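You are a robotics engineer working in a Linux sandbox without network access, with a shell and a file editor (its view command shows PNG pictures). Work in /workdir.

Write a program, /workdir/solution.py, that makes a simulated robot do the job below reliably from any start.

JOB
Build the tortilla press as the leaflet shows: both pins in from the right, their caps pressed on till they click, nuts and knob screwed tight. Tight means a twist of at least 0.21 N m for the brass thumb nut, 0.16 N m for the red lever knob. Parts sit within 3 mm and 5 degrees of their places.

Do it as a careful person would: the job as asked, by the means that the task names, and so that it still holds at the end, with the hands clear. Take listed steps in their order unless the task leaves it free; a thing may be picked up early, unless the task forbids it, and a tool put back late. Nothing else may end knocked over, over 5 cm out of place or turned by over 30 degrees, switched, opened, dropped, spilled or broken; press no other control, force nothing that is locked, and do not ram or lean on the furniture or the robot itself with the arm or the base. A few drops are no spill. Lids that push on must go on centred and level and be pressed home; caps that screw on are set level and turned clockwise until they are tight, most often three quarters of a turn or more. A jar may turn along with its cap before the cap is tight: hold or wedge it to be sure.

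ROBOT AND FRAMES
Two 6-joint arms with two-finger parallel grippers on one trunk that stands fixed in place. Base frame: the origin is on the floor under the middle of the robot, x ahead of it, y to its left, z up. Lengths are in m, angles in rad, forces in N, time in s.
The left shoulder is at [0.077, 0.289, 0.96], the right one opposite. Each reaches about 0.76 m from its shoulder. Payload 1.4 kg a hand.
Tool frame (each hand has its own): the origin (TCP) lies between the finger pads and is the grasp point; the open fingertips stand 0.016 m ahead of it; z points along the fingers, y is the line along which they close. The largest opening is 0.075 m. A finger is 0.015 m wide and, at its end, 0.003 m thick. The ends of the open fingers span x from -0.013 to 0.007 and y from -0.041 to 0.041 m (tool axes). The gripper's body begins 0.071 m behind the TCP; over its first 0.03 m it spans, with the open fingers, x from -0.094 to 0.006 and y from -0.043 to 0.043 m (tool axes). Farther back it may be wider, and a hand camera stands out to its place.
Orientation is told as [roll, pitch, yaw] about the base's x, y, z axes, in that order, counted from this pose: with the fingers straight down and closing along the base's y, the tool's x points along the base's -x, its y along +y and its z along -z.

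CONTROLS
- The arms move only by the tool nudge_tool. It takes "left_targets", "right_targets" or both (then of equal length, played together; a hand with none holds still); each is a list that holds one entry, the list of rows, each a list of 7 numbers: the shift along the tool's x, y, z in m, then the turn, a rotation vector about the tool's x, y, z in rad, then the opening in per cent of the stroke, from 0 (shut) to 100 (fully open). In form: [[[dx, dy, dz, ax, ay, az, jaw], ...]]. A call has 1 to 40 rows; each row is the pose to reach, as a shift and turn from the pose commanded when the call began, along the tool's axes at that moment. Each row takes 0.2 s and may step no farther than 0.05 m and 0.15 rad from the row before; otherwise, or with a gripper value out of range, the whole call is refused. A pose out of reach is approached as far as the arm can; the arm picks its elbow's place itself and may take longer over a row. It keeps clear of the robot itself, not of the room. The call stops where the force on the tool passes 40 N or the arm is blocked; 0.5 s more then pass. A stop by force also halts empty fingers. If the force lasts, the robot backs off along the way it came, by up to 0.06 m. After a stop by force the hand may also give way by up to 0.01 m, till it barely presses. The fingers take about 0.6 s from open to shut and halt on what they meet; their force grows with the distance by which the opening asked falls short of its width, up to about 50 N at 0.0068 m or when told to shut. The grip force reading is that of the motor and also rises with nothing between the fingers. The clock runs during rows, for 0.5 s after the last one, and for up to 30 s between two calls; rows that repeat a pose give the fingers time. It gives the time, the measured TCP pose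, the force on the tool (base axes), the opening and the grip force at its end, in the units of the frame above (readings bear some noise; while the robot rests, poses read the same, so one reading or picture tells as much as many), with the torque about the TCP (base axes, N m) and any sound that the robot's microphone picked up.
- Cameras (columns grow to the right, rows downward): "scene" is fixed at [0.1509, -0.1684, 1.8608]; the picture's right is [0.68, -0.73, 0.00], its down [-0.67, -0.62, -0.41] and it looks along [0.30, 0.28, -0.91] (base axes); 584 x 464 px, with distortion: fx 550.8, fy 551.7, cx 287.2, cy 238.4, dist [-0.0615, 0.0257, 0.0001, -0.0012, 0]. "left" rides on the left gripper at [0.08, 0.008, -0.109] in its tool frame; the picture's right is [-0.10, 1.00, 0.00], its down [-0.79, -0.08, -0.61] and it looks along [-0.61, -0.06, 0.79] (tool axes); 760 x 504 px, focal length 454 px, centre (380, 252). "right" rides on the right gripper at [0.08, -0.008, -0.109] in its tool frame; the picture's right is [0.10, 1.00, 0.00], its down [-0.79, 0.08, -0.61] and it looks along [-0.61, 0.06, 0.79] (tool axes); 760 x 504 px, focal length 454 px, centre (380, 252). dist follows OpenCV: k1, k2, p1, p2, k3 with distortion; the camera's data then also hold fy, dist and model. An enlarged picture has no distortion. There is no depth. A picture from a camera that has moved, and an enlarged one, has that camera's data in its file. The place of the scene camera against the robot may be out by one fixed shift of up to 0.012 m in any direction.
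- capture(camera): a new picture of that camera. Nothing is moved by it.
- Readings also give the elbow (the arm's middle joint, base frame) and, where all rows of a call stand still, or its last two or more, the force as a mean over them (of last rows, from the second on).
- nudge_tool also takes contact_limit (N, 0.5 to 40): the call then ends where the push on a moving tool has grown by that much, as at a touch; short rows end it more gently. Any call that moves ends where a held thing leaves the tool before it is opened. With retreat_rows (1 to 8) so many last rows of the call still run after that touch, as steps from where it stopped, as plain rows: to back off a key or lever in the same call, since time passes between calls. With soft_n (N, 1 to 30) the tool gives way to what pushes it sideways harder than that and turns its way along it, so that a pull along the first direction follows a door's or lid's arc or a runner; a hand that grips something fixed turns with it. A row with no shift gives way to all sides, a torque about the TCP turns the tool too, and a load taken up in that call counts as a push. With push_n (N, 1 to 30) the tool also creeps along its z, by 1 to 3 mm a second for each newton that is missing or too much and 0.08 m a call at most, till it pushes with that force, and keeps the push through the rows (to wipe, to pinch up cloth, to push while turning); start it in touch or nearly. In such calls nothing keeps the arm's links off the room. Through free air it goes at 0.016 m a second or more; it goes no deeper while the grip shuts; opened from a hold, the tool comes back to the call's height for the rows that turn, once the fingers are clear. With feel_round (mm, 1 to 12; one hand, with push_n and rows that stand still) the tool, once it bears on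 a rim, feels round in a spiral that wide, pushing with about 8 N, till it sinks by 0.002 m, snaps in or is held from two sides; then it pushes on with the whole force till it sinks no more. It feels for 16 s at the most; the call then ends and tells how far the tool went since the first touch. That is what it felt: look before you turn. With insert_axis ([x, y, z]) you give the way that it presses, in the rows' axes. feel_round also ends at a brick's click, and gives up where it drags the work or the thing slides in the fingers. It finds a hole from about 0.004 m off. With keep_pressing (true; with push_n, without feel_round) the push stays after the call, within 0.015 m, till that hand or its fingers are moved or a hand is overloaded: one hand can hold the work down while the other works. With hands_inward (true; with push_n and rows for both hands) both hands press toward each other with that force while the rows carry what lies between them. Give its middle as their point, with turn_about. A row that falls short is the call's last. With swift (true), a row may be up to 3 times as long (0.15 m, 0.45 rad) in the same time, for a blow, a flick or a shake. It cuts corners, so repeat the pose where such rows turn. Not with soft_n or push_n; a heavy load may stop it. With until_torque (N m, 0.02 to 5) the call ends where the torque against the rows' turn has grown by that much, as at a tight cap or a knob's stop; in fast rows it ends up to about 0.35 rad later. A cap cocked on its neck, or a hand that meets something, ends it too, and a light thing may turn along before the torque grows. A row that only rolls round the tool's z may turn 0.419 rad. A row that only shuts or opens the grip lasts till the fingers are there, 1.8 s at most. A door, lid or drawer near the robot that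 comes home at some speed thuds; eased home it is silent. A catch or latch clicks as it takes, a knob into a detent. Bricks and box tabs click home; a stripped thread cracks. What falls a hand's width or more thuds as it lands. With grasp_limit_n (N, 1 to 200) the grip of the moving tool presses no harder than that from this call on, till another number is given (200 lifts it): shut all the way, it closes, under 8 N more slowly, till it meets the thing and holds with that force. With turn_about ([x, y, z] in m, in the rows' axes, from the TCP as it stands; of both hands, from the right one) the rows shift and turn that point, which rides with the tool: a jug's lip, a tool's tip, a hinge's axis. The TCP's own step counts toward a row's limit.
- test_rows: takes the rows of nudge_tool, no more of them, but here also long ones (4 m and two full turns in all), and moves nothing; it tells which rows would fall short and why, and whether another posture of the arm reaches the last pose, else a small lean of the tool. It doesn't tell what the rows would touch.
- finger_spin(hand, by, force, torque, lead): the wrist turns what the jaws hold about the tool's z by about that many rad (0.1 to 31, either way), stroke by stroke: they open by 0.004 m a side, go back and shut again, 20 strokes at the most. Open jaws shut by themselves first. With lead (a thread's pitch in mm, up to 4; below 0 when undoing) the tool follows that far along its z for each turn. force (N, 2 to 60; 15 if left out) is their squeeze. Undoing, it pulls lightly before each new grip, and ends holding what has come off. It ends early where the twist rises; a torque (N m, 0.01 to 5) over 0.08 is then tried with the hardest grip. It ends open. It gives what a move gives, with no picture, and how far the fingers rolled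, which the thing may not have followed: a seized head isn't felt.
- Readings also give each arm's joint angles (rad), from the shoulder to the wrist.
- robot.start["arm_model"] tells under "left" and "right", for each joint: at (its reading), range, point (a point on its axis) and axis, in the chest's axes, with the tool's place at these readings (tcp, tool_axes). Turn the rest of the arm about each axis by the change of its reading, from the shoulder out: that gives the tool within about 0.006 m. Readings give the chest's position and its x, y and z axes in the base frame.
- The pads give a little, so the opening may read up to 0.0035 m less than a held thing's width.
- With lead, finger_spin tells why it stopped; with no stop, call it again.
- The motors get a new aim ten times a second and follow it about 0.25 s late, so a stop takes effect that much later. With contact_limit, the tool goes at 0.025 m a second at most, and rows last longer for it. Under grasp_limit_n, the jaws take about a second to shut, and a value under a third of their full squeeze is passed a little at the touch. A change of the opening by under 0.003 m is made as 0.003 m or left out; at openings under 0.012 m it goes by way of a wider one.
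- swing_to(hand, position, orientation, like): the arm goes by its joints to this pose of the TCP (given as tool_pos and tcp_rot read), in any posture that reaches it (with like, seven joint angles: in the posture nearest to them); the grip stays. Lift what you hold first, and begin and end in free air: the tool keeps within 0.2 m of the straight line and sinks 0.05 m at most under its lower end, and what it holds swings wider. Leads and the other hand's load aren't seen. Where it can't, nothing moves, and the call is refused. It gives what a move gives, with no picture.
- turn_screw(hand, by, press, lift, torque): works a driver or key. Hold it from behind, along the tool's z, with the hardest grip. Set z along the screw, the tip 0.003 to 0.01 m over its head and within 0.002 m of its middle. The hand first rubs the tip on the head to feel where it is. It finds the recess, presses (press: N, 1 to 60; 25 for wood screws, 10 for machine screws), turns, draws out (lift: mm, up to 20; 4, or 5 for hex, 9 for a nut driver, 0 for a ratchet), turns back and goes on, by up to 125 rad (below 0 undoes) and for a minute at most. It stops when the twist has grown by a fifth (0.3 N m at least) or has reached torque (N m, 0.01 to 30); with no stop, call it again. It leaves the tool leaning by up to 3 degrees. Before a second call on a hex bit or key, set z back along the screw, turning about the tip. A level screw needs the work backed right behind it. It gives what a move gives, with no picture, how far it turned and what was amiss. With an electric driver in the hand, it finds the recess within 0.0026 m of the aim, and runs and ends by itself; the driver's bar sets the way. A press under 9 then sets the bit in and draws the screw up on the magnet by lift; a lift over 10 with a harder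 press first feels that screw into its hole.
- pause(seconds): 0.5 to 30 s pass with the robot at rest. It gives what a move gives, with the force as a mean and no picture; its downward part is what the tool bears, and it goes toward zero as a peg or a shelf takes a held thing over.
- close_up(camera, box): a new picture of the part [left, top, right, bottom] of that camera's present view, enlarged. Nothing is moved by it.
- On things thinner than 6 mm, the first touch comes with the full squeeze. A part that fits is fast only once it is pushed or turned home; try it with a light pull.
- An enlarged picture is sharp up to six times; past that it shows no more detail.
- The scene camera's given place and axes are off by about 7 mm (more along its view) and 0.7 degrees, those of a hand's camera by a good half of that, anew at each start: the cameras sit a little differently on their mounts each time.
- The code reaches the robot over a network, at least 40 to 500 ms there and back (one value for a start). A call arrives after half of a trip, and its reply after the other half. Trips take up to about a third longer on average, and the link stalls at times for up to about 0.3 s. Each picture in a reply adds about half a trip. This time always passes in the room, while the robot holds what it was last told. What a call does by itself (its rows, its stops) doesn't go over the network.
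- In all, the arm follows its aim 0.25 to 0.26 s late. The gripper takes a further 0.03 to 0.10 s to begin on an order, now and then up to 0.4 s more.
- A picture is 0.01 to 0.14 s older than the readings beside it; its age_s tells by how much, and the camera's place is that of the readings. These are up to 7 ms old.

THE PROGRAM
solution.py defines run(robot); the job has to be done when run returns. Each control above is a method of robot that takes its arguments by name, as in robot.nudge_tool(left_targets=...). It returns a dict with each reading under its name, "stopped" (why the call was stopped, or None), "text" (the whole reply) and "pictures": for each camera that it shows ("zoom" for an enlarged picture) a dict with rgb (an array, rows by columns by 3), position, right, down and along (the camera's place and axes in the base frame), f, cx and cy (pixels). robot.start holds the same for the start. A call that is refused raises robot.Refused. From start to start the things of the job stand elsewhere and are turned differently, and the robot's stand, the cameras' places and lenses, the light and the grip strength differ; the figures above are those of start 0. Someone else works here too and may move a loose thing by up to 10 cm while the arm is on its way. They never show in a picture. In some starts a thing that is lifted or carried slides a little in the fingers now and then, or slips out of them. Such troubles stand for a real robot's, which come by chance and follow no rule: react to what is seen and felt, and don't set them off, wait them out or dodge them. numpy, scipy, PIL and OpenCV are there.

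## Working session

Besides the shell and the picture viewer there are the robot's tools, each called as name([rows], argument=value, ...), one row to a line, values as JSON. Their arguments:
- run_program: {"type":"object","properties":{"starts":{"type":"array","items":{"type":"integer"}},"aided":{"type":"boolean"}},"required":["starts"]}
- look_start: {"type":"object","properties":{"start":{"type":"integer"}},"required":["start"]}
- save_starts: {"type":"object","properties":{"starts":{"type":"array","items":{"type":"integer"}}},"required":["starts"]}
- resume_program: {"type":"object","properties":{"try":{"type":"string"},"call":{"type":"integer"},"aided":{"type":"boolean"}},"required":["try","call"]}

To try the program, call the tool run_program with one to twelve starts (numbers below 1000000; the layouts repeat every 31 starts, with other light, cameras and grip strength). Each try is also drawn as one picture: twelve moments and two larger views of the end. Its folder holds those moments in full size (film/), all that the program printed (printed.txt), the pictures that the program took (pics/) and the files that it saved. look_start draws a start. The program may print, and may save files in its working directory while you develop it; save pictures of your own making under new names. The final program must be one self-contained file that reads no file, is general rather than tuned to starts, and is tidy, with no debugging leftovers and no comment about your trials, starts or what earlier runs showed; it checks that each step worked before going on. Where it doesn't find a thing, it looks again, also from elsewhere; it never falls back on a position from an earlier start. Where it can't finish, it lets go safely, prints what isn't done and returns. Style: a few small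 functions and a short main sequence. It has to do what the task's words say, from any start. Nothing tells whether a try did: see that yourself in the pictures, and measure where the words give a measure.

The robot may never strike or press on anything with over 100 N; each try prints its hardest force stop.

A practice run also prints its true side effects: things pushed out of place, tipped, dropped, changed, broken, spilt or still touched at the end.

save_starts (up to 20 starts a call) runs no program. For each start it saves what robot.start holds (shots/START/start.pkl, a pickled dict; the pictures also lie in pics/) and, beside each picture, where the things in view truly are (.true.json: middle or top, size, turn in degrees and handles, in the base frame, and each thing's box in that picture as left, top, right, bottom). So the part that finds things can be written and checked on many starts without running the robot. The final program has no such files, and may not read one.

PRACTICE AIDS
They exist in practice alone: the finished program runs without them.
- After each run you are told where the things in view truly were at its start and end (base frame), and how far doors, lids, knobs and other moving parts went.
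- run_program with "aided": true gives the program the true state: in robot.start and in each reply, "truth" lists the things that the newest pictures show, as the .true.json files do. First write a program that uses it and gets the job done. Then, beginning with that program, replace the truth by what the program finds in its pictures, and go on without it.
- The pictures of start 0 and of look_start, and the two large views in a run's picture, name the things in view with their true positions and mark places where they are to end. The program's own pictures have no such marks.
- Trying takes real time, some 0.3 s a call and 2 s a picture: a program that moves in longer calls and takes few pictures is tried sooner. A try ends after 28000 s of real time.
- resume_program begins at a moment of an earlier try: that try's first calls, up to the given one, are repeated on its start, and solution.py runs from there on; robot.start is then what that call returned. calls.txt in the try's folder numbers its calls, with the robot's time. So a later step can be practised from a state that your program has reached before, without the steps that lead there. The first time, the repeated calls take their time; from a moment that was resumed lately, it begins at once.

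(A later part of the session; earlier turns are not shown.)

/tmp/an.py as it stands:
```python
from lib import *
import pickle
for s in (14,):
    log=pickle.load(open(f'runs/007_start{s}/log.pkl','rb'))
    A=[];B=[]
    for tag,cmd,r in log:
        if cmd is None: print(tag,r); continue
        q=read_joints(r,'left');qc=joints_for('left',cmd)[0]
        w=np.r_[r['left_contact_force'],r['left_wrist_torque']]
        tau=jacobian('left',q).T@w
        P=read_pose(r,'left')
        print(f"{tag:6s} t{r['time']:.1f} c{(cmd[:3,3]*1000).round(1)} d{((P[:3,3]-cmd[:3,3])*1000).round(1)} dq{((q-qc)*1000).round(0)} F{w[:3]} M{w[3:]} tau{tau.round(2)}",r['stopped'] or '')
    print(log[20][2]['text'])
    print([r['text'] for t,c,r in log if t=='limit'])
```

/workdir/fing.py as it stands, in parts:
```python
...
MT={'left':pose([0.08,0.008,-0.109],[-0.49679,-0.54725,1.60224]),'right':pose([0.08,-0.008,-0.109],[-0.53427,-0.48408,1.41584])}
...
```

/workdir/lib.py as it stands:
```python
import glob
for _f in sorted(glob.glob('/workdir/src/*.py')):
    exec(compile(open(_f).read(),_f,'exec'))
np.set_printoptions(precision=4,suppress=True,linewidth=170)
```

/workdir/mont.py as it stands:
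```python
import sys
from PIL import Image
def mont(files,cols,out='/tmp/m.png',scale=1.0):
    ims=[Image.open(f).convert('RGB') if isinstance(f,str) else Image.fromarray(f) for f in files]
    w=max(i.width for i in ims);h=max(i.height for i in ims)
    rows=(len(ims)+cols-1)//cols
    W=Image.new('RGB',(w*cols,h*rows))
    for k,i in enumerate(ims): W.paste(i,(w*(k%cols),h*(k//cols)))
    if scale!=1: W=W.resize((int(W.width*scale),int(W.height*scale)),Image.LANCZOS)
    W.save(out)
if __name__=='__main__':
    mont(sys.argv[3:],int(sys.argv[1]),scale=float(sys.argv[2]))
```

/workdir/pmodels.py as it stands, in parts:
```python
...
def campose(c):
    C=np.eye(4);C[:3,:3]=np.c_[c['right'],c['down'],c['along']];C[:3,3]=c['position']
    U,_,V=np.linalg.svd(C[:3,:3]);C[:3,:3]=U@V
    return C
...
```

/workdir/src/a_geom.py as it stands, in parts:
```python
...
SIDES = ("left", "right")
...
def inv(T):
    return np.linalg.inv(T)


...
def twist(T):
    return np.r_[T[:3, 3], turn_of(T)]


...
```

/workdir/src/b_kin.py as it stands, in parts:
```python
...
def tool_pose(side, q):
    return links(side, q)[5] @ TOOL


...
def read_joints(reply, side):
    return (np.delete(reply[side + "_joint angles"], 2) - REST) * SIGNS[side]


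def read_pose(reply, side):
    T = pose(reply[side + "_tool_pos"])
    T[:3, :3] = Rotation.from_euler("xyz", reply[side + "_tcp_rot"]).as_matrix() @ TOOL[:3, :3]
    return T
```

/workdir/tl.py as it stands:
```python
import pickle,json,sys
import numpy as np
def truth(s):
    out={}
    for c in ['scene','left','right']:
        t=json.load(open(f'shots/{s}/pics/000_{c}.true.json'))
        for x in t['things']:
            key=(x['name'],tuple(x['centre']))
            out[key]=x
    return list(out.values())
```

```bash
cd /workdir; python /tmp/an.py | sed 's/  */ /g; s/\[ /[/g; s/\. / /g; s/\.\]/]/g'
```

```text
swing t1.2 c[386 125 860] d[0.6 -0.7 1.2] dq[-0 -6 3 -2 -4 1] F[-0.7 0.3 1.2] M[0 -0.01 0.04] tau[0.01 -0.35 -0.01 0.22 -0.02 0.03] 
shut t3.2 c[386 125 860] d[-0.3 0.5 -0.6] dq[-0 -1 3 -0 0 0] F[0.5 0.3 -1 ] M[0 -0.05 -0.04] tau[0.14 0.27 0.05 -0.16 0.12 -0.05] 
near t4.8 c[386 125 795] d[0.1 0.3 2.4] dq[-0 -8 1 4 0 1] F[0 0 0.7] M[-0.01 0.03 -0.01] tau[-0.01 -0.22 -0.1 0.05 -0.04 -0.01] 
press t5.8 c[386 125 792] d[-0.1 -0.2 1.8] dq[-0 -4 -2 7 0 1] F[0 0 0.4] M[0 0 0] tau[0 -0.14 -0.07 0.02 -0.01 -0 ] 
press t6.8 c[386 125 789] d[0.3 -0.1 2.4] dq[-0 -5 -2 5 0 1] F[-0.1 -0.1 0.6] M[-0.02 0.02 0.02] tau[-0.03 -0.19 -0.08 0.04 -0.06 0.02] 
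press t7.9 c[386 125 786] d[0.4 0 1.8] dq[-0 -4 -3 5 0 1] F[0.2 0.2 0 ] M[-0.01 -0.02 -0.01] tau[0.09 -0.04 -0.06 -0.05 0.04 -0.02] 
press t8.9 c[386 125 783] d[0.7 0.4 2.4] dq[2 -4 -2 7 0 1] F[0.9 -0.6 7.4] M[0.01 -0.02 0.02] tau[-0.02 -2.79 -1.71 0.02 -0.15 0.05] 
press t9.9 c[386 125 780] d[0.1 -0.2 5.1] dq[-1 -10 -4 15 0 1] F[3.6 -0.5 12.4] M[0 -0.1 -0.01] tau[0.46 -5.03 -3.55 -0.43 -0.01 0.01] 
press t10.9 c[386 125 777] d[-0.4 -0.2 7.5] dq[-1 -17 -5 20 0 1] F[2.4 0.2 17.2] M[0.03 -0.09 -0.02] tau[0.47 -6.45 -3.85 0.11 -0.06 -0.03] 
press t12.0 c[386 125 774] d[-0.4 -0.1 9.6] dq[-0 -22 -7 29 -2 1] F[1.1 0.9 20.2] M[0.01 -0.21 -0.01] tau[0.48 -7.35 -3.94 0.47 -0.07 -0.05] 
press t13.0 c[386 125 771] d[-1 0.1 12 ] dq[2 -22 -13 42 -5 0] F[0.7 1.4 26.9] M[0.04 -0.24 0.01] tau[0.59 -9.58 -4.85 0.9 -0.13 -0.05] 
press t14.0 c[386 125 768] d[-2.6 0.8 13.7] dq[2 -29 -10 50 -5 0] F[2.8 0.7 29.2] M[0.05 -0.23 0 ] tau[0.71 -10.7 -6 0.52 -0.13 -0.03] 
pause t17.8 c[386 125 768] d[-2.5 0.8 13.7] dq[2 -28 -12 51 -7 0] F[1.8 1.6 28.5] M[0.07 -0.27 -0.05] tau[0.78 -10.27 -5.43 0.77 -0.02 -0.12] 
side t19.0 c[392 125 768] d[-6.9 0.5 14.5] dq[-0 -26 -14 70 -14 2] F[0.7 2 27 ] M[0.04 -0.21 -0.01] tau[0.76 -9.54 -4.64 1.14 -0.09 -0.1 ] 
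side t20.3 c[380 125 768] d[2.4 0.5 13.4] dq[5 -26 -16 38 -4 -5] F[3.6 2.2 29 ] M[0.02 -0.15 0.03] tau[1.37 -10.57 -6 0.45 0.1 -0.06] 
side t21.5 c[386 131 768] d[-2.1 -3.6 13.8] dq[0 -25 -18 48 -26 5] F[1 1.7 28 ] M[-0.02 -0.21 0 ] tau[0.72 -9.94 -5.07 0.91 -0.24 -0.05] 
side t22.7 c[386 119 768] d[-2.9 5.2 14 ] dq[5 -25 -13 62 9 -12] F[2.9 3.9 28.4] M[-0.02 -0.25 0.01] tau[1.78 -10.25 -5.36 0.84 0.39 -0.18] 
mid t23.9 c[386 125 768] d[-2.6 0.6 14.2] dq[-1 -24 -19 58 -2 0] F[3.6 0.6 28.2] M[0.04 -0.19 -0.03] tau[0.79 -10.48 -6.07 0.35 -0.08 -0.06] 
spin t25.0 c[386 125 768] d[-3 0.8 13.7] dq[-1 -27 -9 49 -2 -9] F[3 0.4 30.3] M[0.04 -0.19 -0.05] tau[0.6 -11.1 -6.26 0.53 -0.19 -0.07] 
spin t26.0 c[386 125 768] d[-2.6 0.8 14 ] dq[-0 -21 -23 63 -5 -11] F[2.9 1 28.7] M[0.02 -0.23 -0.04] tau[0.79 -10.54 -5.88 0.55 -0.1 -0.09] 
spin t27.0 c[386 125 768] d[-2.6 0.8 14.1] dq[1 -24 -18 57 -11 -17] F[2.6 0.2 27.7] M[0.04 -0.17 -0.01] tau[0.51 -10.15 -5.7 0.51 -0.26 -0.01] 
spin t28.0 c[386 125 768] d[-2.6 0.8 14.1] dq[2 -24 -19 57 -9 -15] F[1.9 0.9 28.9] M[0.04 -0.22 -0.01] tau[0.61 -10.44 -5.6 0.74 -0.21 -0.05] 
spin t29.0 c[386 125 768] d[-2.7 0.6 14.1] dq[1 -25 -18 56 -9 -16] F[1.8 2.1 28 ] M[0.02 -0.23 -0.01] tau[0.98 -10.05 -5.26 0.81 -0.04 -0.1 ] 
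spin t30.0 c[386 125 768] d[-2.7 0.7 14.1] dq[0 -25 -15 55 -9 -14] F[3.1 1.8 28 ] M[0.03 -0.2 -0.04] tau[1.08 -10.23 -5.71 0.53 -0.01 -0.11] 
up t31.6 c[386 125 815] d[0.4 -0.3 -1 ] dq[2 5 -2 -1 -5 1] F[-0.1 -0.3 -0.3] M[0.03 -0.03 0.02] tau[-0.1 0.09 0.03 -0.04 -0.01 0.03] 
limit t34.0 c[386 125 755] d[-0.2 0.1 31.1] dq[2 -67 -23 91 -4 0] F[-0.2 0.4 0.2] M[0 0.02 0 ] tau[0.1 0.01 0.11 0.11 0.03 -0.02] stopped in row 4 (left hand): the force on the tool changed by as much as was asked; the commanded pose now lies on the row's line, as far along as the tool got
still t35.2 c[386 125 755] d[-0.2 0.1 31.1] dq[2 -67 -23 91 -4 0] F[0.1 0.5 1.4] M[-0.01 -0.03 -0.04] tau[0.14 -0.5 -0.23 0.05 0.06 -0.06] 
rel t36.6 c[386 125 785] d[0.2 -0.3 29.4] dq[2 -53 -37 92 -4 0] F[1.5 -1.1 -0.8] M[0.01 0.02 -0.02] tau[-0.12 0.04 -0.47 -0.45 -0.04 0.03] 
swing t37.7 c[386 125 880] d[-0.3 0.1 -2.5] dq[2 4 3 -4 -4 0] F[-0.1 0.4 -0.5] M[0.01 0.01 -0.04] tau[0.07 0.21 0.19 0.06 0.07 -0.06] 
step t38.7 c[386.5 125 880 ] d[-0.3 0 -2 ] dq[1 2 5 -5 -4 1] F[-0.1 -0.3 -0.7] M[0 -0.02 -0.02] tau[-0.14 0.22 0.11 -0.06 -0.03 -0.01] 
step t39.8 c[387 125 880] d[0.1 -0.3 -0.6] dq[1 0 2 -4 -4 1] F[0.9 -1.3 -0.4] M[0.01 -0.02 -0.01] tau[-0.28 0.02 -0.34 -0.36 -0.11 0.05] 
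step t40.8 c[387.5 125 880 ] d[-0.4 -0.3 -0.4] dq[0 1 4 -4 -4 2] F[0.4 1 -0.7] M[0.03 -0.02 0.03] tau[0.43 0.25 0.16 -0.02 0.23 -0.01] 
step t41.8 c[388 125 880] d[0.6 -0.4 0 ] dq[2 -1 0 -5 -4 0] F[-1.1 0.1 0.1] M[0.04 0.02 0.03] tau[-0.13 0.08 0.33 0.29 -0.04 0.03] 
step t42.8 c[387.5 125 880 ] d[0.8 -0.9 0.2] dq[0 1 -2 -2 -4 2] F[-0.8 -0.2 0.1] M[-0.05 0.01 0.05] tau[-0.16 0 0.16 0.15 -0.14 0.06] 
step t43.8 c[387 125 880] d[1.1 -0.6 0 ] dq[1 2 -3 -3 -4 1] F[0.1 0.1 -0.1] M[-0.01 0.01 0 ] tau[0.05 0.04 0.01 -0.01 0.01 -0 ] 
step t44.8 c[386.5 125 880 ] d[1.5 -0.6 -0.1] dq[1 4 -6 -2 -4 1] F[1.4 -0.8 0.1] M[0 -0.02 -0.01] tau[-0.03 -0.18 -0.52 -0.4 -0.01 0.03] 
step t45.8 c[386 125 880] d[0.5 -0.2 -0.2] dq[2 2 -4 1 -4 0] F[1.8 -1 -0.2] M[0.02 -0.04 0.01] tau[-0 -0.12 -0.6 -0.53 0.02 0.05] 
step t46.8 c[386 125.5 880 ] d[0.5 -0.6 -0.2] dq[1 3 -5 2 -4 1] F[1.1 -0.5 -0.5] M[-0.03 0 -0.01] tau[0.02 0.07 -0.27 -0.32 -0.01 0.01] 
step t47.8 c[386 126 880] d[-0.9 -0.2 -1 ] dq[-0 2 3 0 -4 2] F[0.6 0 1.1] M[0.04 -0.01 0.01] tau[0.11 -0.42 -0.38 -0.08 0.06 0.01] 
step t48.9 c[386 126.5 880 ] d[-1 0.1 -1 ] dq[0 1 1 1 -4 2] F[2.5 -0.2 -0.2] M[0.01 0.01 0.04] tau[0.41 -0.11 -0.65 -0.56 0.15 0.05] 
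step t49.9 c[386 127 880] d[-0.6 0.4 -0.7] dq[2 2 2 1 -4 1] F[2.1 0.1 0.3] M[-0.03 -0.05 -0.01] tau[0.38 -0.31 -0.68 -0.49 0.15 -0.01] 
step t50.9 c[386 126.5 880 ] d[-0.6 0.2 -0.5] dq[2 1 1 1 -4 -0] F[-0.3 0.4 0.4] M[0 0 -0.01] tau[0.07 -0.1 0.05 0.12 0.03 -0.03] 
step t52.0 c[386 126 880] d[-0.8 -0.1 -0.6] dq[2 1 3 -1 -4 -2] F[0.4 0.8 -0.3] M[0.04 0.03 -0.02] tau[0.31 0.15 0.1 0.03 0.18 -0.06] 
step t53.0 c[386 125.5 880 ] d[-0.8 0.4 -0.5] dq[3 -0 4 -1 -4 -3] F[1.3 0.1 -0.6] M[0.01 0.02 -0.02] tau[0.24 0.14 -0.2 -0.27 0.12 -0.02] 
step t54.0 c[386 125 880] d[-0.9 0.4 -0.3] dq[2 -1 3 -1 -4 -4] F[-0.7 0 -1.2] M[0.01 -0.04 -0.01] tau[-0.13 0.44 0.4 0.07 -0 -0.01] 
step t55.0 c[386 125 880.5] d[-0.6 0.4 -0.3] dq[2 -1 3 -2 -4 -4] F[-0.4 0.1 -0.1] M[0 -0.01 0.02] tau[-0.02 0.06 0.13 0.08 -0.01 0.02] 
step t56.0 c[386 125 881] d[0.1 -0.4 0 ] dq[-0 -0 1 -2 -4 -4] F[-0.7 0.5 -0.1] M[-0.01 -0.03 -0.01] tau[0.03 0.07 0.24 0.17 0.03 -0.03] 
step t57.1 c[386 125 881.5] d[0.1 -0.4 -0.4] dq[-0 0 2 -4 -4 -4] F[-1 0.1 0 ] M[-0.01 0.03 -0.01] tau[-0.15 0.1 0.31 0.25 -0.08 -0.01] 
step t58.1 c[386 125 882] d[0.1 -0.5 -0.9] dq[-0 1 3 -6 -4 -4] F[-0.1 0.8 -0.2] M[0.01 0.05 -0.01] tau[0.23 0.15 0.22 0.15 0.1 -0.05] 
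step t59.1 c[386 125 881.5] d[0.5 -0.4 -0.4] dq[2 0 0 -4 -4 -4] F[-0.3 1.2 -0.5] M[0 0.01 0 ] tau[0.34 0.25 0.35 0.18 0.16 -0.05] 
step t60.1 c[386 125 881] d[0.5 -0.5 0.2] dq[2 -0 -1 -2 -4 -4] F[-1.1 0.1 0.5] M[-0.01 -0.01 0.01] tau[-0.15 -0.11 0.19 0.26 -0.08 0.01] 
step t61.1 c[386 125 880.5] d[0.4 -0.7 0.8] dq[-0 -1 -3 -0 -4 -4] F[0.3 0.6 0.8] M[0 -0.04 -0.04] tau[0.21 -0.32 -0.21 -0.01 0.11 -0.07] 
step t62.1 c[386 125 880] d[0 -0.7 0.8] dq[-0 -1 -2 1 -4 -4] F[1.3 0 0.5] M[0.02 0.01 -0.03] tau[0.2 -0.25 -0.44 -0.25 0.1 -0.03] 
t0 [{'name': 'press base', 'centre': [0.416, 0.125, 0.772], 'size': [0.17, 0.247, 0.064], 'yaw': -88.0, 'tilt': 0, 'foot_top_z': [0.74, 0.804]}]
over t64.2 c[466 125 880] d[1.3 0.1 0 ] dq[3 -0 -0 -5 -4 1] F[-2.1 0.8 0.2] M[0.02 0 0.03] tau[-0.01 0.1 0.5 0.56 0.01 -0.01] 
over t66.2 c[466 160 797] d[-0.5 -0.7 1.2] dq[-0 -4 3 -1 -4 2] F[-0.2 -0.4 0.4] M[0 -0.03 -0.01] tau[-0.2 -0.18 -0.08 0.01 -0.07 0.01] 
over t67.6 c[513 160 797] d[1 -0.2 0.6] dq[1 -2 1 -4 -2 1] F[-2.8 0.9 0.1] M[-0.01 -0.02 0.01] tau[0.03 0.41 0.73 0.69 0.01 -0.03] 
push t68.6 c[513 163 797] d[-0.3 -0.8 -1.2] dq[-2 3 -2 1 -2 3] F[1.3 0 -0.8] M[-0.01 0.01 0.01] tau[0.19 0.16 -0.16 -0.33 0.06 0.01] 
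push t69.6 c[513 166 797] d[-1.1 -0.7 -2.2] dq[-1 9 -7 7 -2 4] F[-1.2 0.2 -0.4] M[0.01 -0.01 -0.04] tau[-0.11 0.37 0.4 0.27 -0 -0.05] 
push t70.7 c[513 169 797] d[-1.2 0.2 -1.2] dq[1 5 -4 6 -2 2] F[1.7 -2 0 ] M[0.01 0.01 0.03] tau[-0.65 -0.34 -0.56 -0.5 -0.24 0.12] 
push t71.7 c[513 172 797] d[-0.8 -0.4 -1.3] dq[1 7 -8 7 -2 3] F[1.8 -0.8 0 ] M[0 0.04 0.03] tau[-0.1 -0.28 -0.48 -0.43 -0.06 0.07] 
push t72.8 c[513 175 797] d[-0.5 -0.4 -1.4] dq[0 10 -12 8 -2 4] F[3.4 -0.8 -0.4] M[0.02 -0.01 0.01] tau[0.07 -0.4 -0.86 -0.86 0.03 0.05] 
push t73.8 c[513 178 797] d[-0.6 0.1 -1.9] dq[-0 9 -9 6 -2 2] F[2.5 -1.2 -0.6] M[0 0.02 0.01] tau[-0.23 -0.16 -0.59 -0.66 -0.09 0.06] 
push t74.8 c[513 181 797] d[-0.2 -0.8 -1.3] dq[-1 11 -16 9 -2 4] F[2.4 -0.7 -0.7] M[0.03 -0.01 0.02] tau[-0.01 -0.1 -0.53 -0.63 0.02 0.05] 
push t75.8 c[513 184 797] d[-0.8 -0.4 -1.9] dq[0 9 -7 8 -2 3] F[1.6 -1.1 -0.9] M[0 0.02 0.02] tau[-0.29 0.12 -0.29 -0.45 -0.11 0.07] 
push t76.8 c[513 187 797] d[-0.4 -1.4 -1.1] dq[-1 9 -12 8 -4 5] F[2.8 -1.6 -0.6] M[0 0.02 0.03] tau[-0.37 -0.22 -0.7 -0.75 -0.15 0.1 ] 
push t77.9 c[513 190 797] d[-0.4 -3.6 -1.3] dq[-2 9 -14 8 -16 7] F[1.3 -1.6 -1.1] M[0.05 -0.01 -0.03] tau[-0.61 0.23 -0.21 -0.44 -0.15 0.04] 
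push t78.9 c[513 193 797] d[-0.4 -6 -1.4] dq[-3 9 -11 3 -25 10] F[0.4 -2.6 -0.7] M[0.06 0.01 -0.03] tau[-1.16 0.18 -0.09 -0.23 -0.34 0.08] 
push t79.9 c[513 196 797] d[-0.3 -8.6 -1 ] dq[-5 4 -2 -5 -37 10] F[2.3 -2.9 0.5] M[0.02 0.02 -0.03] tau[-1.08 -0.67 -0.87 -0.64 -0.38 0.1 ] 
push t80.9 c[513 199 797] d[-0.3 -10.7 -1 ] dq[-6 5 -3 -6 -47 13] F[1.9 -5.2 0.5] M[0.03 -0.03 -0.05] tau[-2.19 -0.73 -0.94 -0.7 -0.75 0.18] 
t1 [{'name': 'press base', 'centre': [0.417, 0.125, 0.772], 'size': [0.17, 0.247, 0.064], 'yaw': -88.0, 'tilt': 0, 'foot_top_z': [0.74, 0.804]}]
up t83.4 c[513 160 877] d[8.3 1.7 -11.3] dq[11 -49 135 -130 -9 -15] F[-0.9 0.6 0.2] M[-0.02 -0.11 0 ] tau[0.15 -0.11 0.04 0.14 0.06 -0.03] 
time: 27.0
left_tool_pos: [0.3834, 0.1258, 0.7821]
left_tcp_rot: [-0.002, 0.017, 0.015]
left_contact_force: [2.6, 0.2, 27.7]
left_wrist_torque: [0.04, -0.17, -0.01]
left_grip_width: 0.0
left_gripper_force: 43.6
left_joint angles: [0.438, 0.733, 0.0, 1.641, 0.782, 1.56, 0.452]
left_elbow: [0.238, 0.217, 1.1561]
right_tool_pos: [0.3034, -0.1381, 0.969]
right_tcp_rot: [0.009, 0.0, 0.007]
right_contact_force: [0.3, -0.3, 0.6]
right_wrist_torque: [0.0, -0.02, -0.01]
right_grip_width: 0.0751
right_gripper_force: 0.1
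right_joint angles: [0.51, 0.216, 0.0, 1.627, 1.293, 1.564, 0.503]
right_elbow: [0.127, -0.262, 1.218]
left joints allow a turn about the tool's z of: [2.618, -1.571]
chest position: [-0.0004, -0.0002, 0.9597]
chest axes: [[1.0, 0.0, 0.0003], [0.0, 1.0, 0.0001], [-0.0003, -0.0001, 1.0]]
["time: 34.0\nleft_tool_pos: [0.3858, 0.1251, 0.7861]\nleft_tcp_rot: [-0.004, 0.002, 0.002]\nleft_contact_force: [-0.2, 0.4, 0.2]\nleft_wrist_torque: [0.0, 0.02, 0.0]\nleft_grip_width: 0.0\nleft_gripper_force: 44.3\nleft_joint angles: [0.44, 0.721, 0.0, 1.641, 0.78, 1.567, 0.442]\nleft_elbow: [0.2361, 0.217, 1.158]\nright_tool_pos: [0.3034, -0.138, 0.969]\nright_tcp_rot: [0.009, 0.0, 0.007]\nright_contact_force: [-0.1, -0.7, 0.0]\nright_wrist_torque: [0.02, 0.05, 0.0]\nright_grip_width: 0.0751\nright_gripper_force: 0.0\nright_joint angles: [0.511, 0.218, 0.0, 1.627, 1.293, 1.564, 0.503]\nright_elbow: [0.127, -0.262, 1.218]\nleft joints allow a turn about the tool's z of: [2.618, -1.571]\nchest position: [-0.0001, -0.0001, 0.9597]\nchest axes: [[1.0, 0.0, 0.0], [0.0, 1.0, 0.0], [0.0, 0.0, 1.0]]\nstopped in row 4 (left hand): the force on the tool changed by as much as was asked; the commanded pose now lies on the row's line, as far along as the tool got"]
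```

View /tmp/m.png

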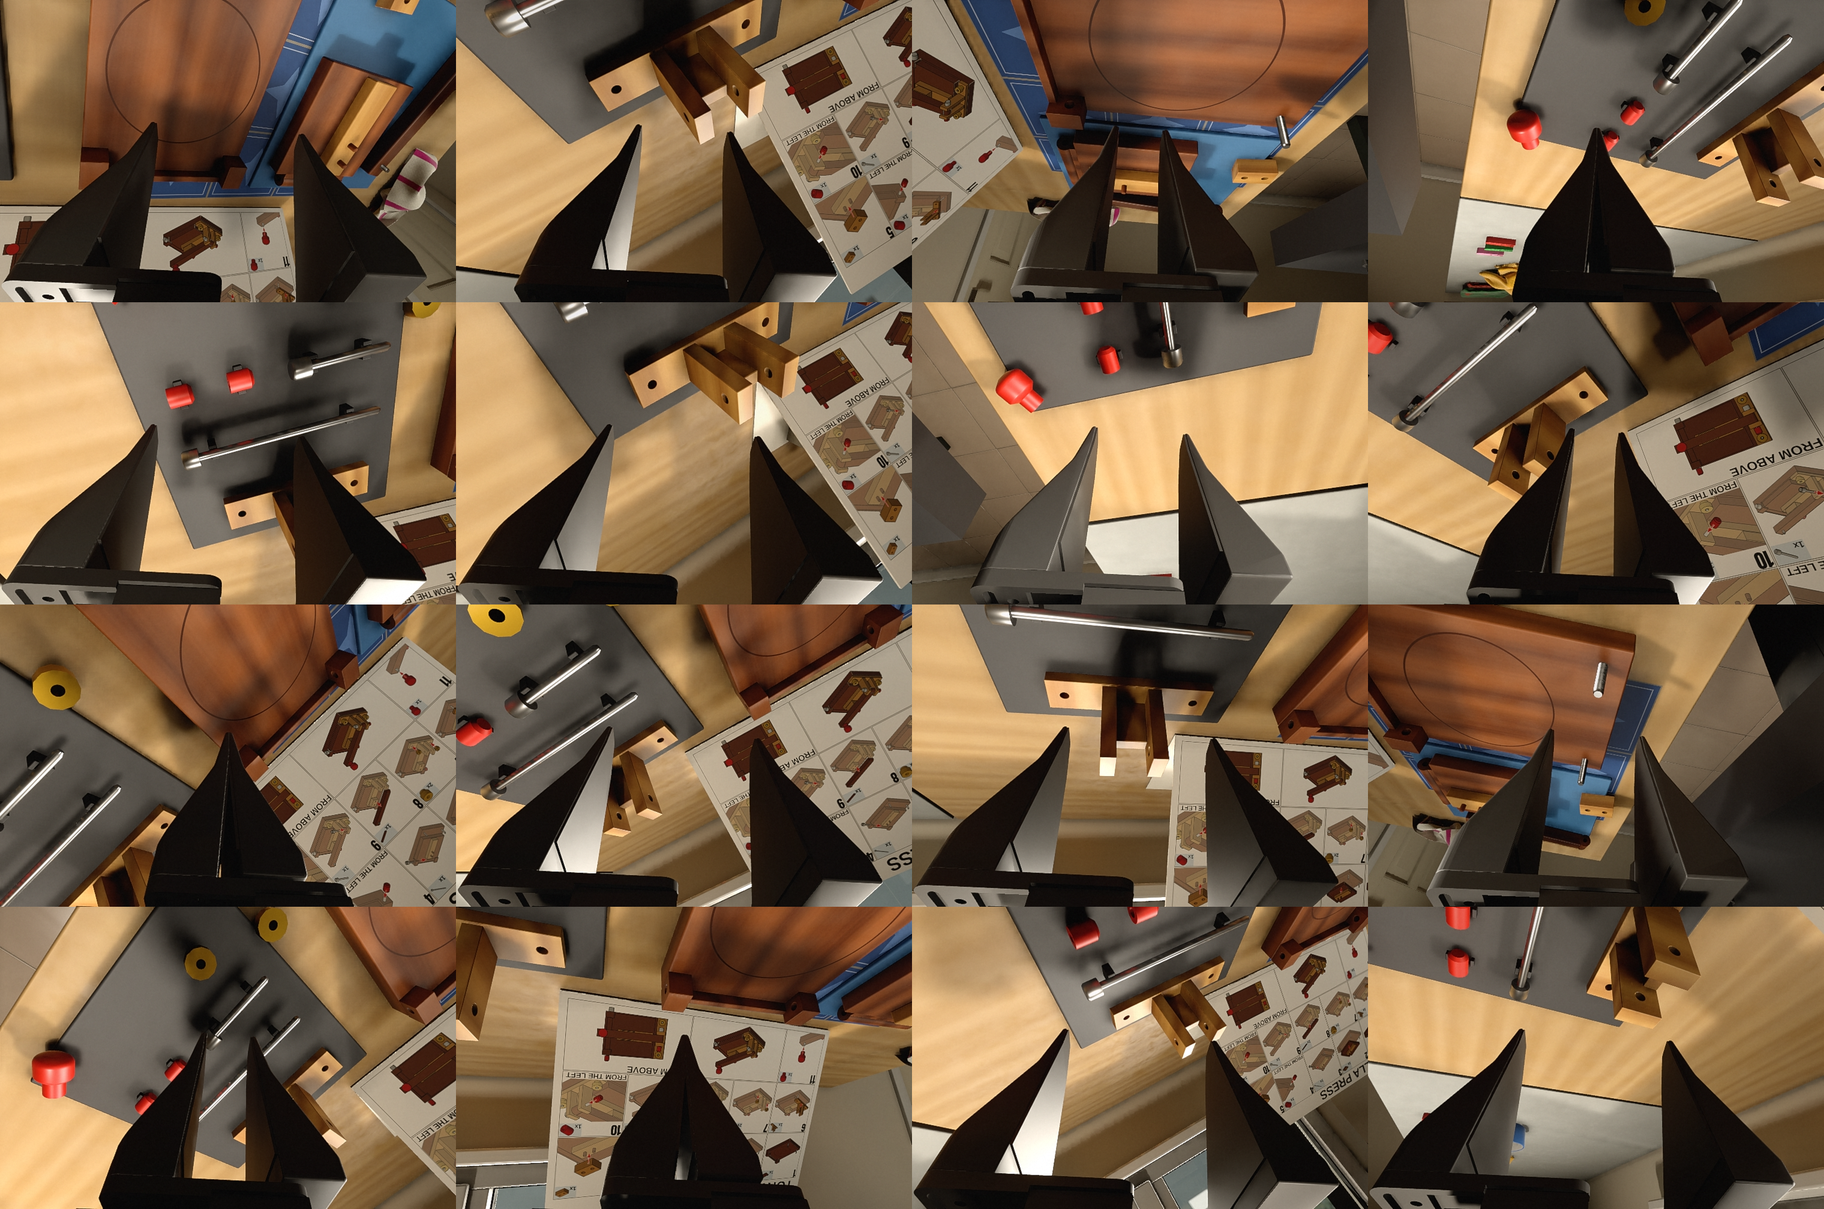

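```bash
cd /workdir; python - <<'E'
import pickle,numpy as np,cv2
from mont import mont
T,log=pickle.load(open('runs/006_start12/log.pkl','rb'))
print(log[20].keys())
a=cv2.resize(log[20]['pic']['rgb'][40:300,260:660],None,fx=2,fy=2,interpolation=cv2.INTER_CUBIC)
b=cv2.resize(log[25]['pic']['rgb'][40:300,0:400],None,fx=2,fy=2,interpolation=cv2.INTER_CUBIC)
mont([a,b],2)
from tl import truth
for s in range(16):
    T=truth(s);base=[t for t in T if t['name']=='press base'][0]
    for t in T:
        if 'leaflet' in t['name'] or 'board' in t['name']: print(s,t['name'][:6],np.round(np.array(t['centre'])-[*base['centre'][:2],0],3),t['size'],t['yaw'],end=' | ')
    print()
E
```

```text
dict_keys(['side', 'cmd', 'q0', 'reply', 'pic', 'zooms', 'C', 'qual'])
0 black  [ 0.012 -0.269  0.752] [0.26, 0.31, 0.023] -92.0 | 0 blue p [0.014 0.267 0.744] [0.28, 0.31, 0.008] -90.0 | 
1 blue p [-0.019  0.29   0.744] [0.28, 0.31, 0.008] -89.0 | 1 black  [-0.005 -0.243  0.752] [0.26, 0.31, 0.023] -90.0 | 
2 blue p [-0.022  0.269  0.744] [0.28, 0.31, 0.008] -97.0 | 
3 blue p [-0.029  0.276  0.744] [0.28, 0.31, 0.008] -88.0 | 3 black  [-0.009 -0.246  0.752] [0.26, 0.31, 0.023] -90.0 | 
4 blue p [0.002 0.28  0.744] [0.28, 0.31, 0.008] -91.0 | 4 black  [ 0.001 -0.248  0.752] [0.26, 0.31, 0.023] -90.0 | 
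5 blue p [0.02  0.263 0.744] [0.28, 0.31, 0.008] -84.0 | 
6 black  [ 0.018 -0.253  0.752] [0.26, 0.31, 0.023] -90.0 | 
7 black  [-0.01  -0.26   0.752] [0.26, 0.31, 0.023] -90.0 | 7 blue p [-0.026  0.266  0.744] [0.28, 0.31, 0.008] -92.0 | 
8 black  [-0.017 -0.265  0.752] [0.26, 0.31, 0.023] -90.0 | 
9 blue p [-0.012  0.269  0.744] [0.28, 0.31, 0.008] -89.0 | 9 black  [-0.01  -0.289  0.752] [0.26, 0.31, 0.023] -90.0 | 
10 black  [-0.017 -0.276  0.752] [0.26, 0.31, 0.023] -90.0 | 10 blue p [-0.037  0.253  0.744] [0.28, 0.31, 0.008] -92.0 | 10 press  [0.262 0.02  0.873] [0.42, 0.193, 0.265] -90.0 | 
11 blue p [0.017 0.265 0.744] [0.28, 0.31, 0.008] -92.0 | 11 black  [ 0.011 -0.267  0.752] [0.26, 0.31, 0.023] -90.0 | 
12 black  [-0.001 -0.273  0.752] [0.26, 0.31, 0.023] -90.0 | 12 blue p [0.01  0.28  0.744] [0.28, 0.31, 0.008] -91.0 | 12 press  [0.296 0.013 0.873] [0.42, 0.193, 0.265] -93.0 | 
13 black  [-0.006 -0.282  0.752] [0.26, 0.31, 0.023] -87.0 | 
14 black  [-0.012 -0.253  0.752] [0.26, 0.31, 0.023] -90.0 | 14 blue p [-0.016  0.275  0.744] [0.28, 0.31, 0.008] -90.0 | 
15 black  [ 0.012 -0.251  0.752] [0.26, 0.31, 0.023] -90.0 | 15 blue p [0.02  0.275 0.744] [0.28, 0.31, 0.008] -89.0 | 
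```

View /tmp/m.png

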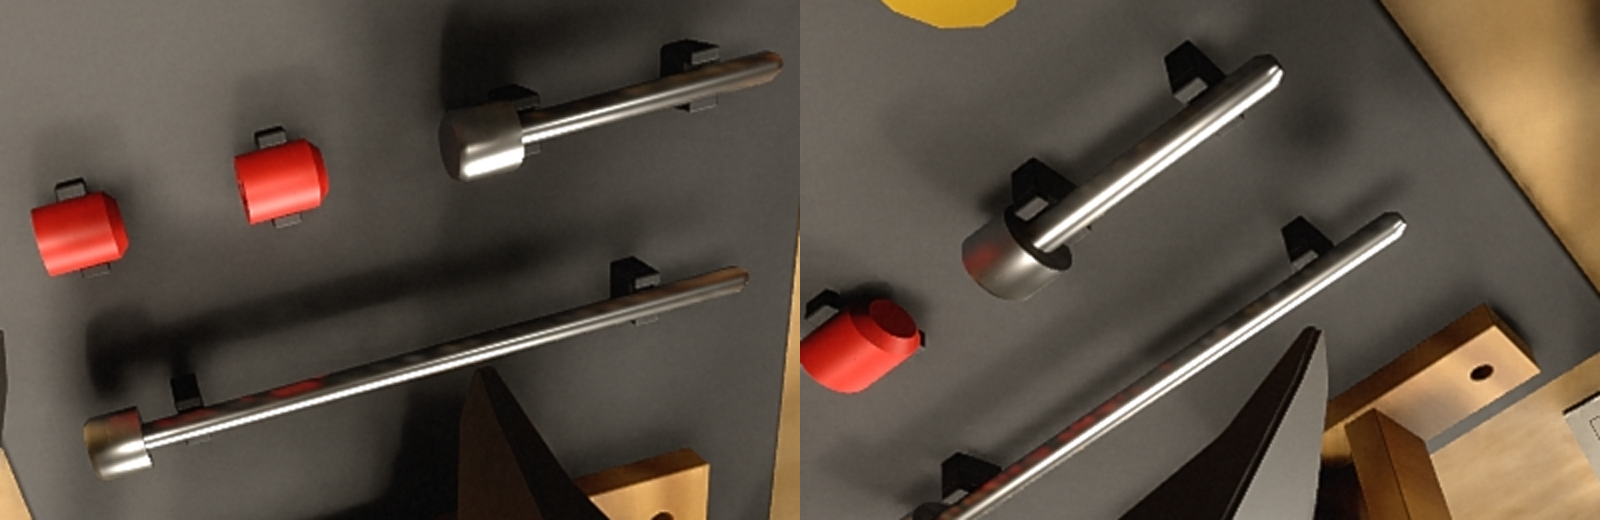

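```bash
cd /workdir; cat fing.py fing2.py | head -90; timeout 500 python off4.py | sed 's/  */ /g; s/\[ /[/g; s/\. / /g; s/\.\]/]/g'
```

```text
from pmodels import *
import pickle
from mont import mont
MT={'left':pose([0.08,0.008,-0.109],[-0.49679,-0.54725,1.60224]),'right':pose([0.08,-0.008,-0.109],[-0.53427,-0.48408,1.41584])}
if __name__=='__main__':
  med={}
  for f in['005_start4','005_start13','005_start1','006_start12','006_start8']:
    log=pickle.load(open(f'runs/{f}/log.pkl','rb'))[1]
    for side in SIDES:
        G={}
        for e in log:
            if e['side']==side: G.setdefault(round(e['reply'][side+'_grip_width']/.0075),[]).append((e['pic']['rgb'],e['reply'][side+'_grip_width']))
        for g,v in G.items():
            if len(v)>=3: med[f,side,g]=(np.mean([a for a,b in v],0).astype(np.uint8),np.mean([b for a,b in v]))
  pickle.dump(med,open('med.pkl','wb'))
  print({k[2]:round(v[1],4) for k,v in med.items()})
  ims=[]
  for g in(10,3,0):
    im,w=med['005_start13','right',g];im=(255*(im/255.)**.6).astype(np.uint8)
    c=dict(f=453.5,cx=380,cy=252)
    for s in(-1,1):
        for line,col in(([(6,0,16),(6,0,-60)],(255,0,0)),([(6,3,16),(6,7,-10),(6,27,-50),(6,27,-62)],(0,255,0)),([(6,0,16),(-8,0,16),(-45,0,-25),(-85,0,-49)],(0,0,255))):
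            P=(np.array(line)+[0,w*500,0])*[1,s,1]*MM
            cv2.polylines(im,[np.int32(proj(c,MT['right'],P))],False,col,1)
    ims.append(im[120:,:])
  mont(ims,2,scale=1.2)
from fing import *
from scipy.optimize import least_squares
med=pickle.load(open('med.pkl','rb'))
c=dict(f=453.5,cx=380,cy=252)
# clicks (montage px) for start13 right: tip, kink, shoulder, inner-upper, inner-lower
cl={(10,-1):[(303,101),(253,162),(102,288),(313,130),(280,385)],(10,1):[(599,123),(651,192),(815,352),(587,160),(590,440)],
    (3,-1):[(1316-912,109),(1285-912,173),(1156-912,312),(1322-912,140),(1294-912,390)],(3,1):[(1416-912,117),(1451-912,184),(1587-912,352),(1408-912,150),(1397-912,398)]}
C0=MT['right']@pose([.0007,-.0045,.0003])
V=[]
for k in range(5):
    def f(x):
        R=[]
        for (g,s),pts in cl.items():
            w=med['005_start13','right',g][1];u=np.array(pts[k])/1.2+[0,120]
            r=proj(c,C0,((x+[0,w*500,0])*[1,s,1]*MM)[None])[0]-u
            R+=[r[0],r[1]*(1 if k<3 else .1)]
        return R
    V.append(least_squares(f,[0,3,0]).x)
V=np.array(V);print(V.round(1))
# vertices: 0 tip outer,1 kink,2 shoulder,3 tip inner,4 inner upper,5 inner lower
V=np.array([V[0]+[0,1,0],V[1],V[2],V[0]-[0,1,0],[-7,0,14],[-55,0,-33]],float)
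segs=[(0,1,10),(1,2,14),(3,0,2),(4,5,14)]
data=[(k[:2],k[1],Picture(dict(rgb=v[0],f=453.5,cx=380,cy=252,position=[0,0,0],down=Y,along=Z)),v[1]) for k,v in med.items()]
for s in range(16):
    d=pickle.load(open(f'shots/{s}/start.pkl','rb'))
    for side in SIDES: data.append(((s,side),side,Picture(d['pictures'][side]),d[side+'_grip_width']))
cams=sorted({d[0] for d in data},key=str);mo={k:np.zeros(6) for k in cams}
def pts(V,w):
    P=[];T=[]
    for s in(-1,1):
        for a,b,n in segs:
            if a==4 and w<.03: continue
            t=(np.arange(n)+1)/(n+1)
            A,B=[(V[i]+[0,w*500,0])*[1,s,1]*MM for i in(a,b)]
            P.append(A+np.outer(t,B-A));T.append(np.tile(unit(B-A),(n,1)))
    return np.concatenate(P),np.concatenate(T)
def uv(V,m,side,w):
    C=MT[side]@pose(m[:3],m[3:]);P,T=pts(V,w);u=proj(c,C,P);t=unit(proj(c,C,P+T*1e-4)-u)
    return u,t[:,::-1]*[1,-1]
rng=np.random.default_rng(0)
for k in cams:
    ds=[d for d in data if d[0]==k and d[3]>.07];_,side,pic,w=ds[0]
    pop=rng.normal(size=(1500,3))*.003
    for blur in(6,4,2):
        sc=[pic.edge_score(*uv(V,np.r_[m,0,0,0],side,w),blur).mean() for m in pop]
        el=pop[np.argsort(sc)[-10:]];pop=el[rng.integers(0,10,200)]+rng.normal(size=(200,3))*blur*1e-4
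    mo[k][:3]=el[-1]
for width in(3,2.5,2,1.5,1,1,1,.8,.8):
    N=18+6*len(cams);H=np.zeros((N,N));g=np.zeros(N);H[:18,:18]+=np.eye(18)/9;Q=[]
    for i,k in enumerate(cams):
        o=18+6*i;W=np.array([.0023]*3+[.004]*3)**-2.;H[o:o+6,o:o+6]+=np.diag(W);g[o:o+6]-=W*mo[k]
    for k,side,pic,w in data:
        u,n=uv(V,mo[k],side,w);r,wt=softly_match(*pic.edges_near(u,n,8),np.zeros(len(u)),width);J=np.zeros((len(u),N));o=18+6*cams.index(k)
        for j in range(18): J[:,j]=((uv(V+np.eye(18)[j].reshape(6,3)*.01,mo[k],side,w)[0]-u)*n).sum(1)/.01
        for j in range(6): J[:,o+j]=((uv(V,mo[k]+np.eye(6)[j]*1e-5,side,w)[0]-u)*n).sum(1)/1e-5
        H+=(J.T*wt)@J;g+=(J.T*wt)@r;Q.append((wt.mean(),np.sqrt((wt*r*r).sum()/wt.sum())))
    d=np.linalg.solve(H,g)*1.3;V+=d[:18].reshape(6,3)
    for i,k in enumerate(cams): mo[k]+=d[18+6*i:][:6]
print(np.mean(Q,0),np.min(Q,0));print(V.round(2).tolist())
m=np.array(list(mo.values()))*1000;print(m.mean(0),m.std(0),abs(m).max(0))
for k in cams:
    if isinstance(k[0],str): print(k,(mo[k]*1000).round(1))
ims=[]
for g in(10,3):
(4, 'left') 0 mad mm,mrad [1.3 0.9 0.8 3.8 3.3 3.9] max [5 2 4 19 48 20]
 off [24 -4 11 23 2 -22] mount [0.1 1.6 -5.8 0 -1 -0.6] flex [0 0 0 -0 0 -0]
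(4, 'left') 1 mad mm,mrad [0.8 1.1 0.7 4.4 3.9 4 ] max [4 2 4 17 51 19]
 off [25 -19 9 24 1 -22] mount [0.1 0.2 -3.1 1.6 -1.3 -0.8] flex [0 1.1 0.2 12.2 14 -0 ]
(4, 'left') 2 mad mm,mrad [0.6 0.4 0.5 4.5 3.4 3.5] max [4 1 4 20 50 16]
 lash [-0 0 -0 2.4 3 -0 ] dir [-2.3 -1.2 -0.1 -0.1 -2.1 -0.3]
(4, 'right') 0 mad mm,mrad [0.8 0.7 0.5 2.8 3.8 2.2] max [2 6 4 16 7 10]
 off [2 1 10 -18 -9 41] mount [-4.3 4.6 -9.8 -3.4 -2.9 0.3] flex [0 0 -0 0 -0 -0]
(4, 'right') 1 mad mm,mrad [0.8 0.5 0.5 1.6 2.4 2.5] max [3 5 4 12 8 10]
 off [-0 -19 16 -19 -8 40] mount [-4.5 3.3 -8.2 -4.2 -1.9 1.1] flex [0 1.1 -0 8.1 14 -0 ]
(4, 'right') 2 mad mm,mrad [0.7 0.6 0.5 1.3 2.7 2.4] max [2 5 4 13 9 9]
 lash [-0 -0 -0 -1.7 2.3 -0 ] dir [-1 -0.9 -0.6 -0.2 -1.2 -0.2]
(13, 'left') 0 mad mm,mrad [0.9 1 1.4 5 4.4 3.9] max [6 2 8 16 49 14]
 off [26 1 2 10 -32 -111] mount [-1.2 1.1 -8.5 0.5 -0.2 2 ] flex [0 0 -0 -0 0 0]
(13, 'left') 1 mad mm,mrad [0.6 1.1 1 5.1 3.7 3.7] max [6 2 8 16 48 15]
 off [28 -12 2 11 -32 -110] mount [-1.2 0.6 -7.8 0.5 -0.3 1.8] flex [0 1 -0 7.6 3.8 0 ]
(13, 'left') 2 mad mm,mrad [0.6 1.2 1 5.2 3.1 2.8] max [6 2 8 15 47 13]
 lash [-0 0 0 2.8 -1.6 0 ] dir [-0.6 0.9 0.7 0.2 -0.7 -2.3]
(13, 'right') 0 mad mm,mrad [0.8 0.9 0.7 2.6 2.8 2.2] max [2 1 2 7 20 5]
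 off [-9 10 -2 5 16 -22] mount [0.6 -3.4 -1.3 2.8 5 3.4] flex [0 -0 -0 -0 -0 -0]
(13, 'right') 1 mad mm,mrad [0.7 1 0.6 1.3 1.3 2.5] max [2 1 1 4 15 4]
 off [-10 -5 8 2 16 -22] mount [0.7 -4.5 0.3 3 4.3 2.8] flex [-0 0.7 -0.9 9.3 14 -0 ]
(13, 'right') 2 mad mm,mrad [0.7 0.7 0.5 1.2 1.7 2.4] max [2 1 2 4 14 4]
 lash [-0 0 -0 0.2 1.6 -0 ] dir [-0.7 -0.9 0.4 0.5 -1.3 0.5]
(1, 'left') 0 mad mm,mrad [0.7 0.9 1.1 4.8 2.6 1.7] max [2 2 3 9 10 4]
 off [-10 1 4 -18 2 4] mount [3.5 -1.1 0 -3.5 -1 -3.7] flex [0 -0 -0 -0 0 -0]
(1, 'left') 1 mad mm,mrad [1 0.8 0.7 4.6 2.6 1.6] max [2 2 2 8 8 4]
 off [-7 -15 5 -17 2 4] mount [3.5 -1.1 0.2 -3.1 -0.8 -3.5] flex [0 1.3 0.4 7.1 -2.2 0 ]
(1, 'left') 2 mad mm,mrad [0.5 0.6 0.5 4.3 2.2 2.1] max [1 1 2 8 5 5]
 lash [-0 -0 -0 3.4 3.7 -0 ] dir [-1.6 -0.3 -0.1 0.2 -0.8 0.4]
(1, 'right') 0 mad mm,mrad [0.4 0.9 0.6 2.8 4.6 3.3] max [3 2 3 9 12 7]
 off [28 3 3 -40 -2 -6] mount [-0.2 -0.5 2.7 5.1 -2.2 -1.4] flex [-0 -0 0 0 0 -0]
(1, 'right') 1 mad mm,mrad [0.6 0.5 0.6 2.3 3.2 3.5] max [3 3 2 6 13 7]
 off [25 -13 5 -42 -3 -6] mount [-0.3 -0.9 3.4 5.3 -1.3 -0.6] flex [0 1.2 0.5 5.4 3.1 -0 ]
(1, 'right') 2 mad mm,mrad [0.5 0.6 0.7 3.3 2.4 3.4] max [3 2 2 5 12 7]
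 lash [-0 0 -0 -0.9 1.7 0 ] dir [-0.6 0.1 0 -0.1 -1.4 -0.6]
```

```bash
cd /workdir; cat > /tmp/an2.py <<'E'
from fing import *
for f in['005_start4','005_start13','006_start12']:
    log=pickle.load(open(f'runs/{f}/log.pkl','rb'))[1]
    for side in SIDES:
        E=[e for e in log if e['side']==side]
        d=np.array([twist(inv(read_pose(e['reply'],side))@campose(e['pic'])@inv(MT[side])) for e in E])*1000
        j=np.array([twist(inv(tool_pose(side,read_joints(e['reply'],side)))@campose(e['pic'])@inv(MT[side])) for e in E])*1000
        c=np.array([twist(inv(e['cmd'])@campose(e['pic'])@inv(MT[side])) for e in E])*1000
        print(f,side,'pose-pic',d.mean(0).round(2),d.std(0).round(2),'joints-pic',j.std(0).round(2),'cmd-pic',c.std(0).round(1))
print({k:v for k,v in E[0]['pic'].items() if k!='rgb'})
E
python /tmp/an2.py;  cat runs/006_start12/calls.txt | head -8
```

```text
005_start4 left pose-pic [-0.03  0.35  0.06  0.46 -0.28  0.32] [0.97 0.49 0.29 0.65 1.2  0.56] joints-pic [0.97 0.52 0.38 0.71 0.99 0.77] cmd-pic [1.4 1.6 1.5 5.7 5.2 6.3]
005_start4 right pose-pic [-0.35 -0.2  -0.04  0.67  0.05  0.23] [0.58 0.67 0.25 0.97 0.79 1.12] joints-pic [0.63 0.74 0.29 1.17 1.03 1.19] cmd-pic [1.4 1.6 1.1 5.3 4.7 5. ]
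005_start13 left pose-pic [ 0.45  0.48  0.13 -0.26  0.17 -0.01] [1.11 0.6  0.42 1.02 1.75 0.96] joints-pic [1.22 0.63 0.46 1.14 1.68 1.18] cmd-pic [1.4 1.4 0.8 5.1 6.1 5.7]
005_start13 right pose-pic [-0.38  0.13  0.07 -0.59 -0.05  0.17] [0.54 0.76 0.23 1.01 1.38 0.63] joints-pic [0.55 0.83 0.35 1.42 1.79 1.12] cmd-pic [1.  1.3 0.9 5.3 5.6 5.3]
006_start12 left pose-pic [ 0.79 -0.01  0.14  0.59  0.37 -1.25] [0.68 0.87 0.29 0.79 0.73 0.53] joints-pic [0.74 0.93 0.26 0.97 0.82 0.97] cmd-pic [1.2 1.4 1.5 3.8 3.6 5.3]
006_start12 right pose-pic [-0.1   0.75 -0.07  0.78  0.67 -0.89] [0.47 0.52 0.29 0.88 0.66 0.71] joints-pic [0.62 0.67 0.37 1.02 1.02 0.84] cmd-pic [1.5 1.7 1.2 4.8 4.6 5.3]
{'position': array([ 0.3424, -0.0435,  1.0103]), 'right': array([-0.3668,  0.8538,  0.3695]), 'down': array([0.8059, 0.0932, 0.5847]), 'along': array([ 0.4648,  0.5122, -0.7223]), 'f': 453.5, 'cx': 380.0, 'cy': 252.0, 'age_s': 0.036}
1 1.8 s swing_to
2 3.2 s swing_to
3 6.2 s nudge_tool
4 6.2 s capture
5 6.8 s close_up
6 7.0 s close_up
7 11.8 s nudge_tool
8 11.9 s capture
```

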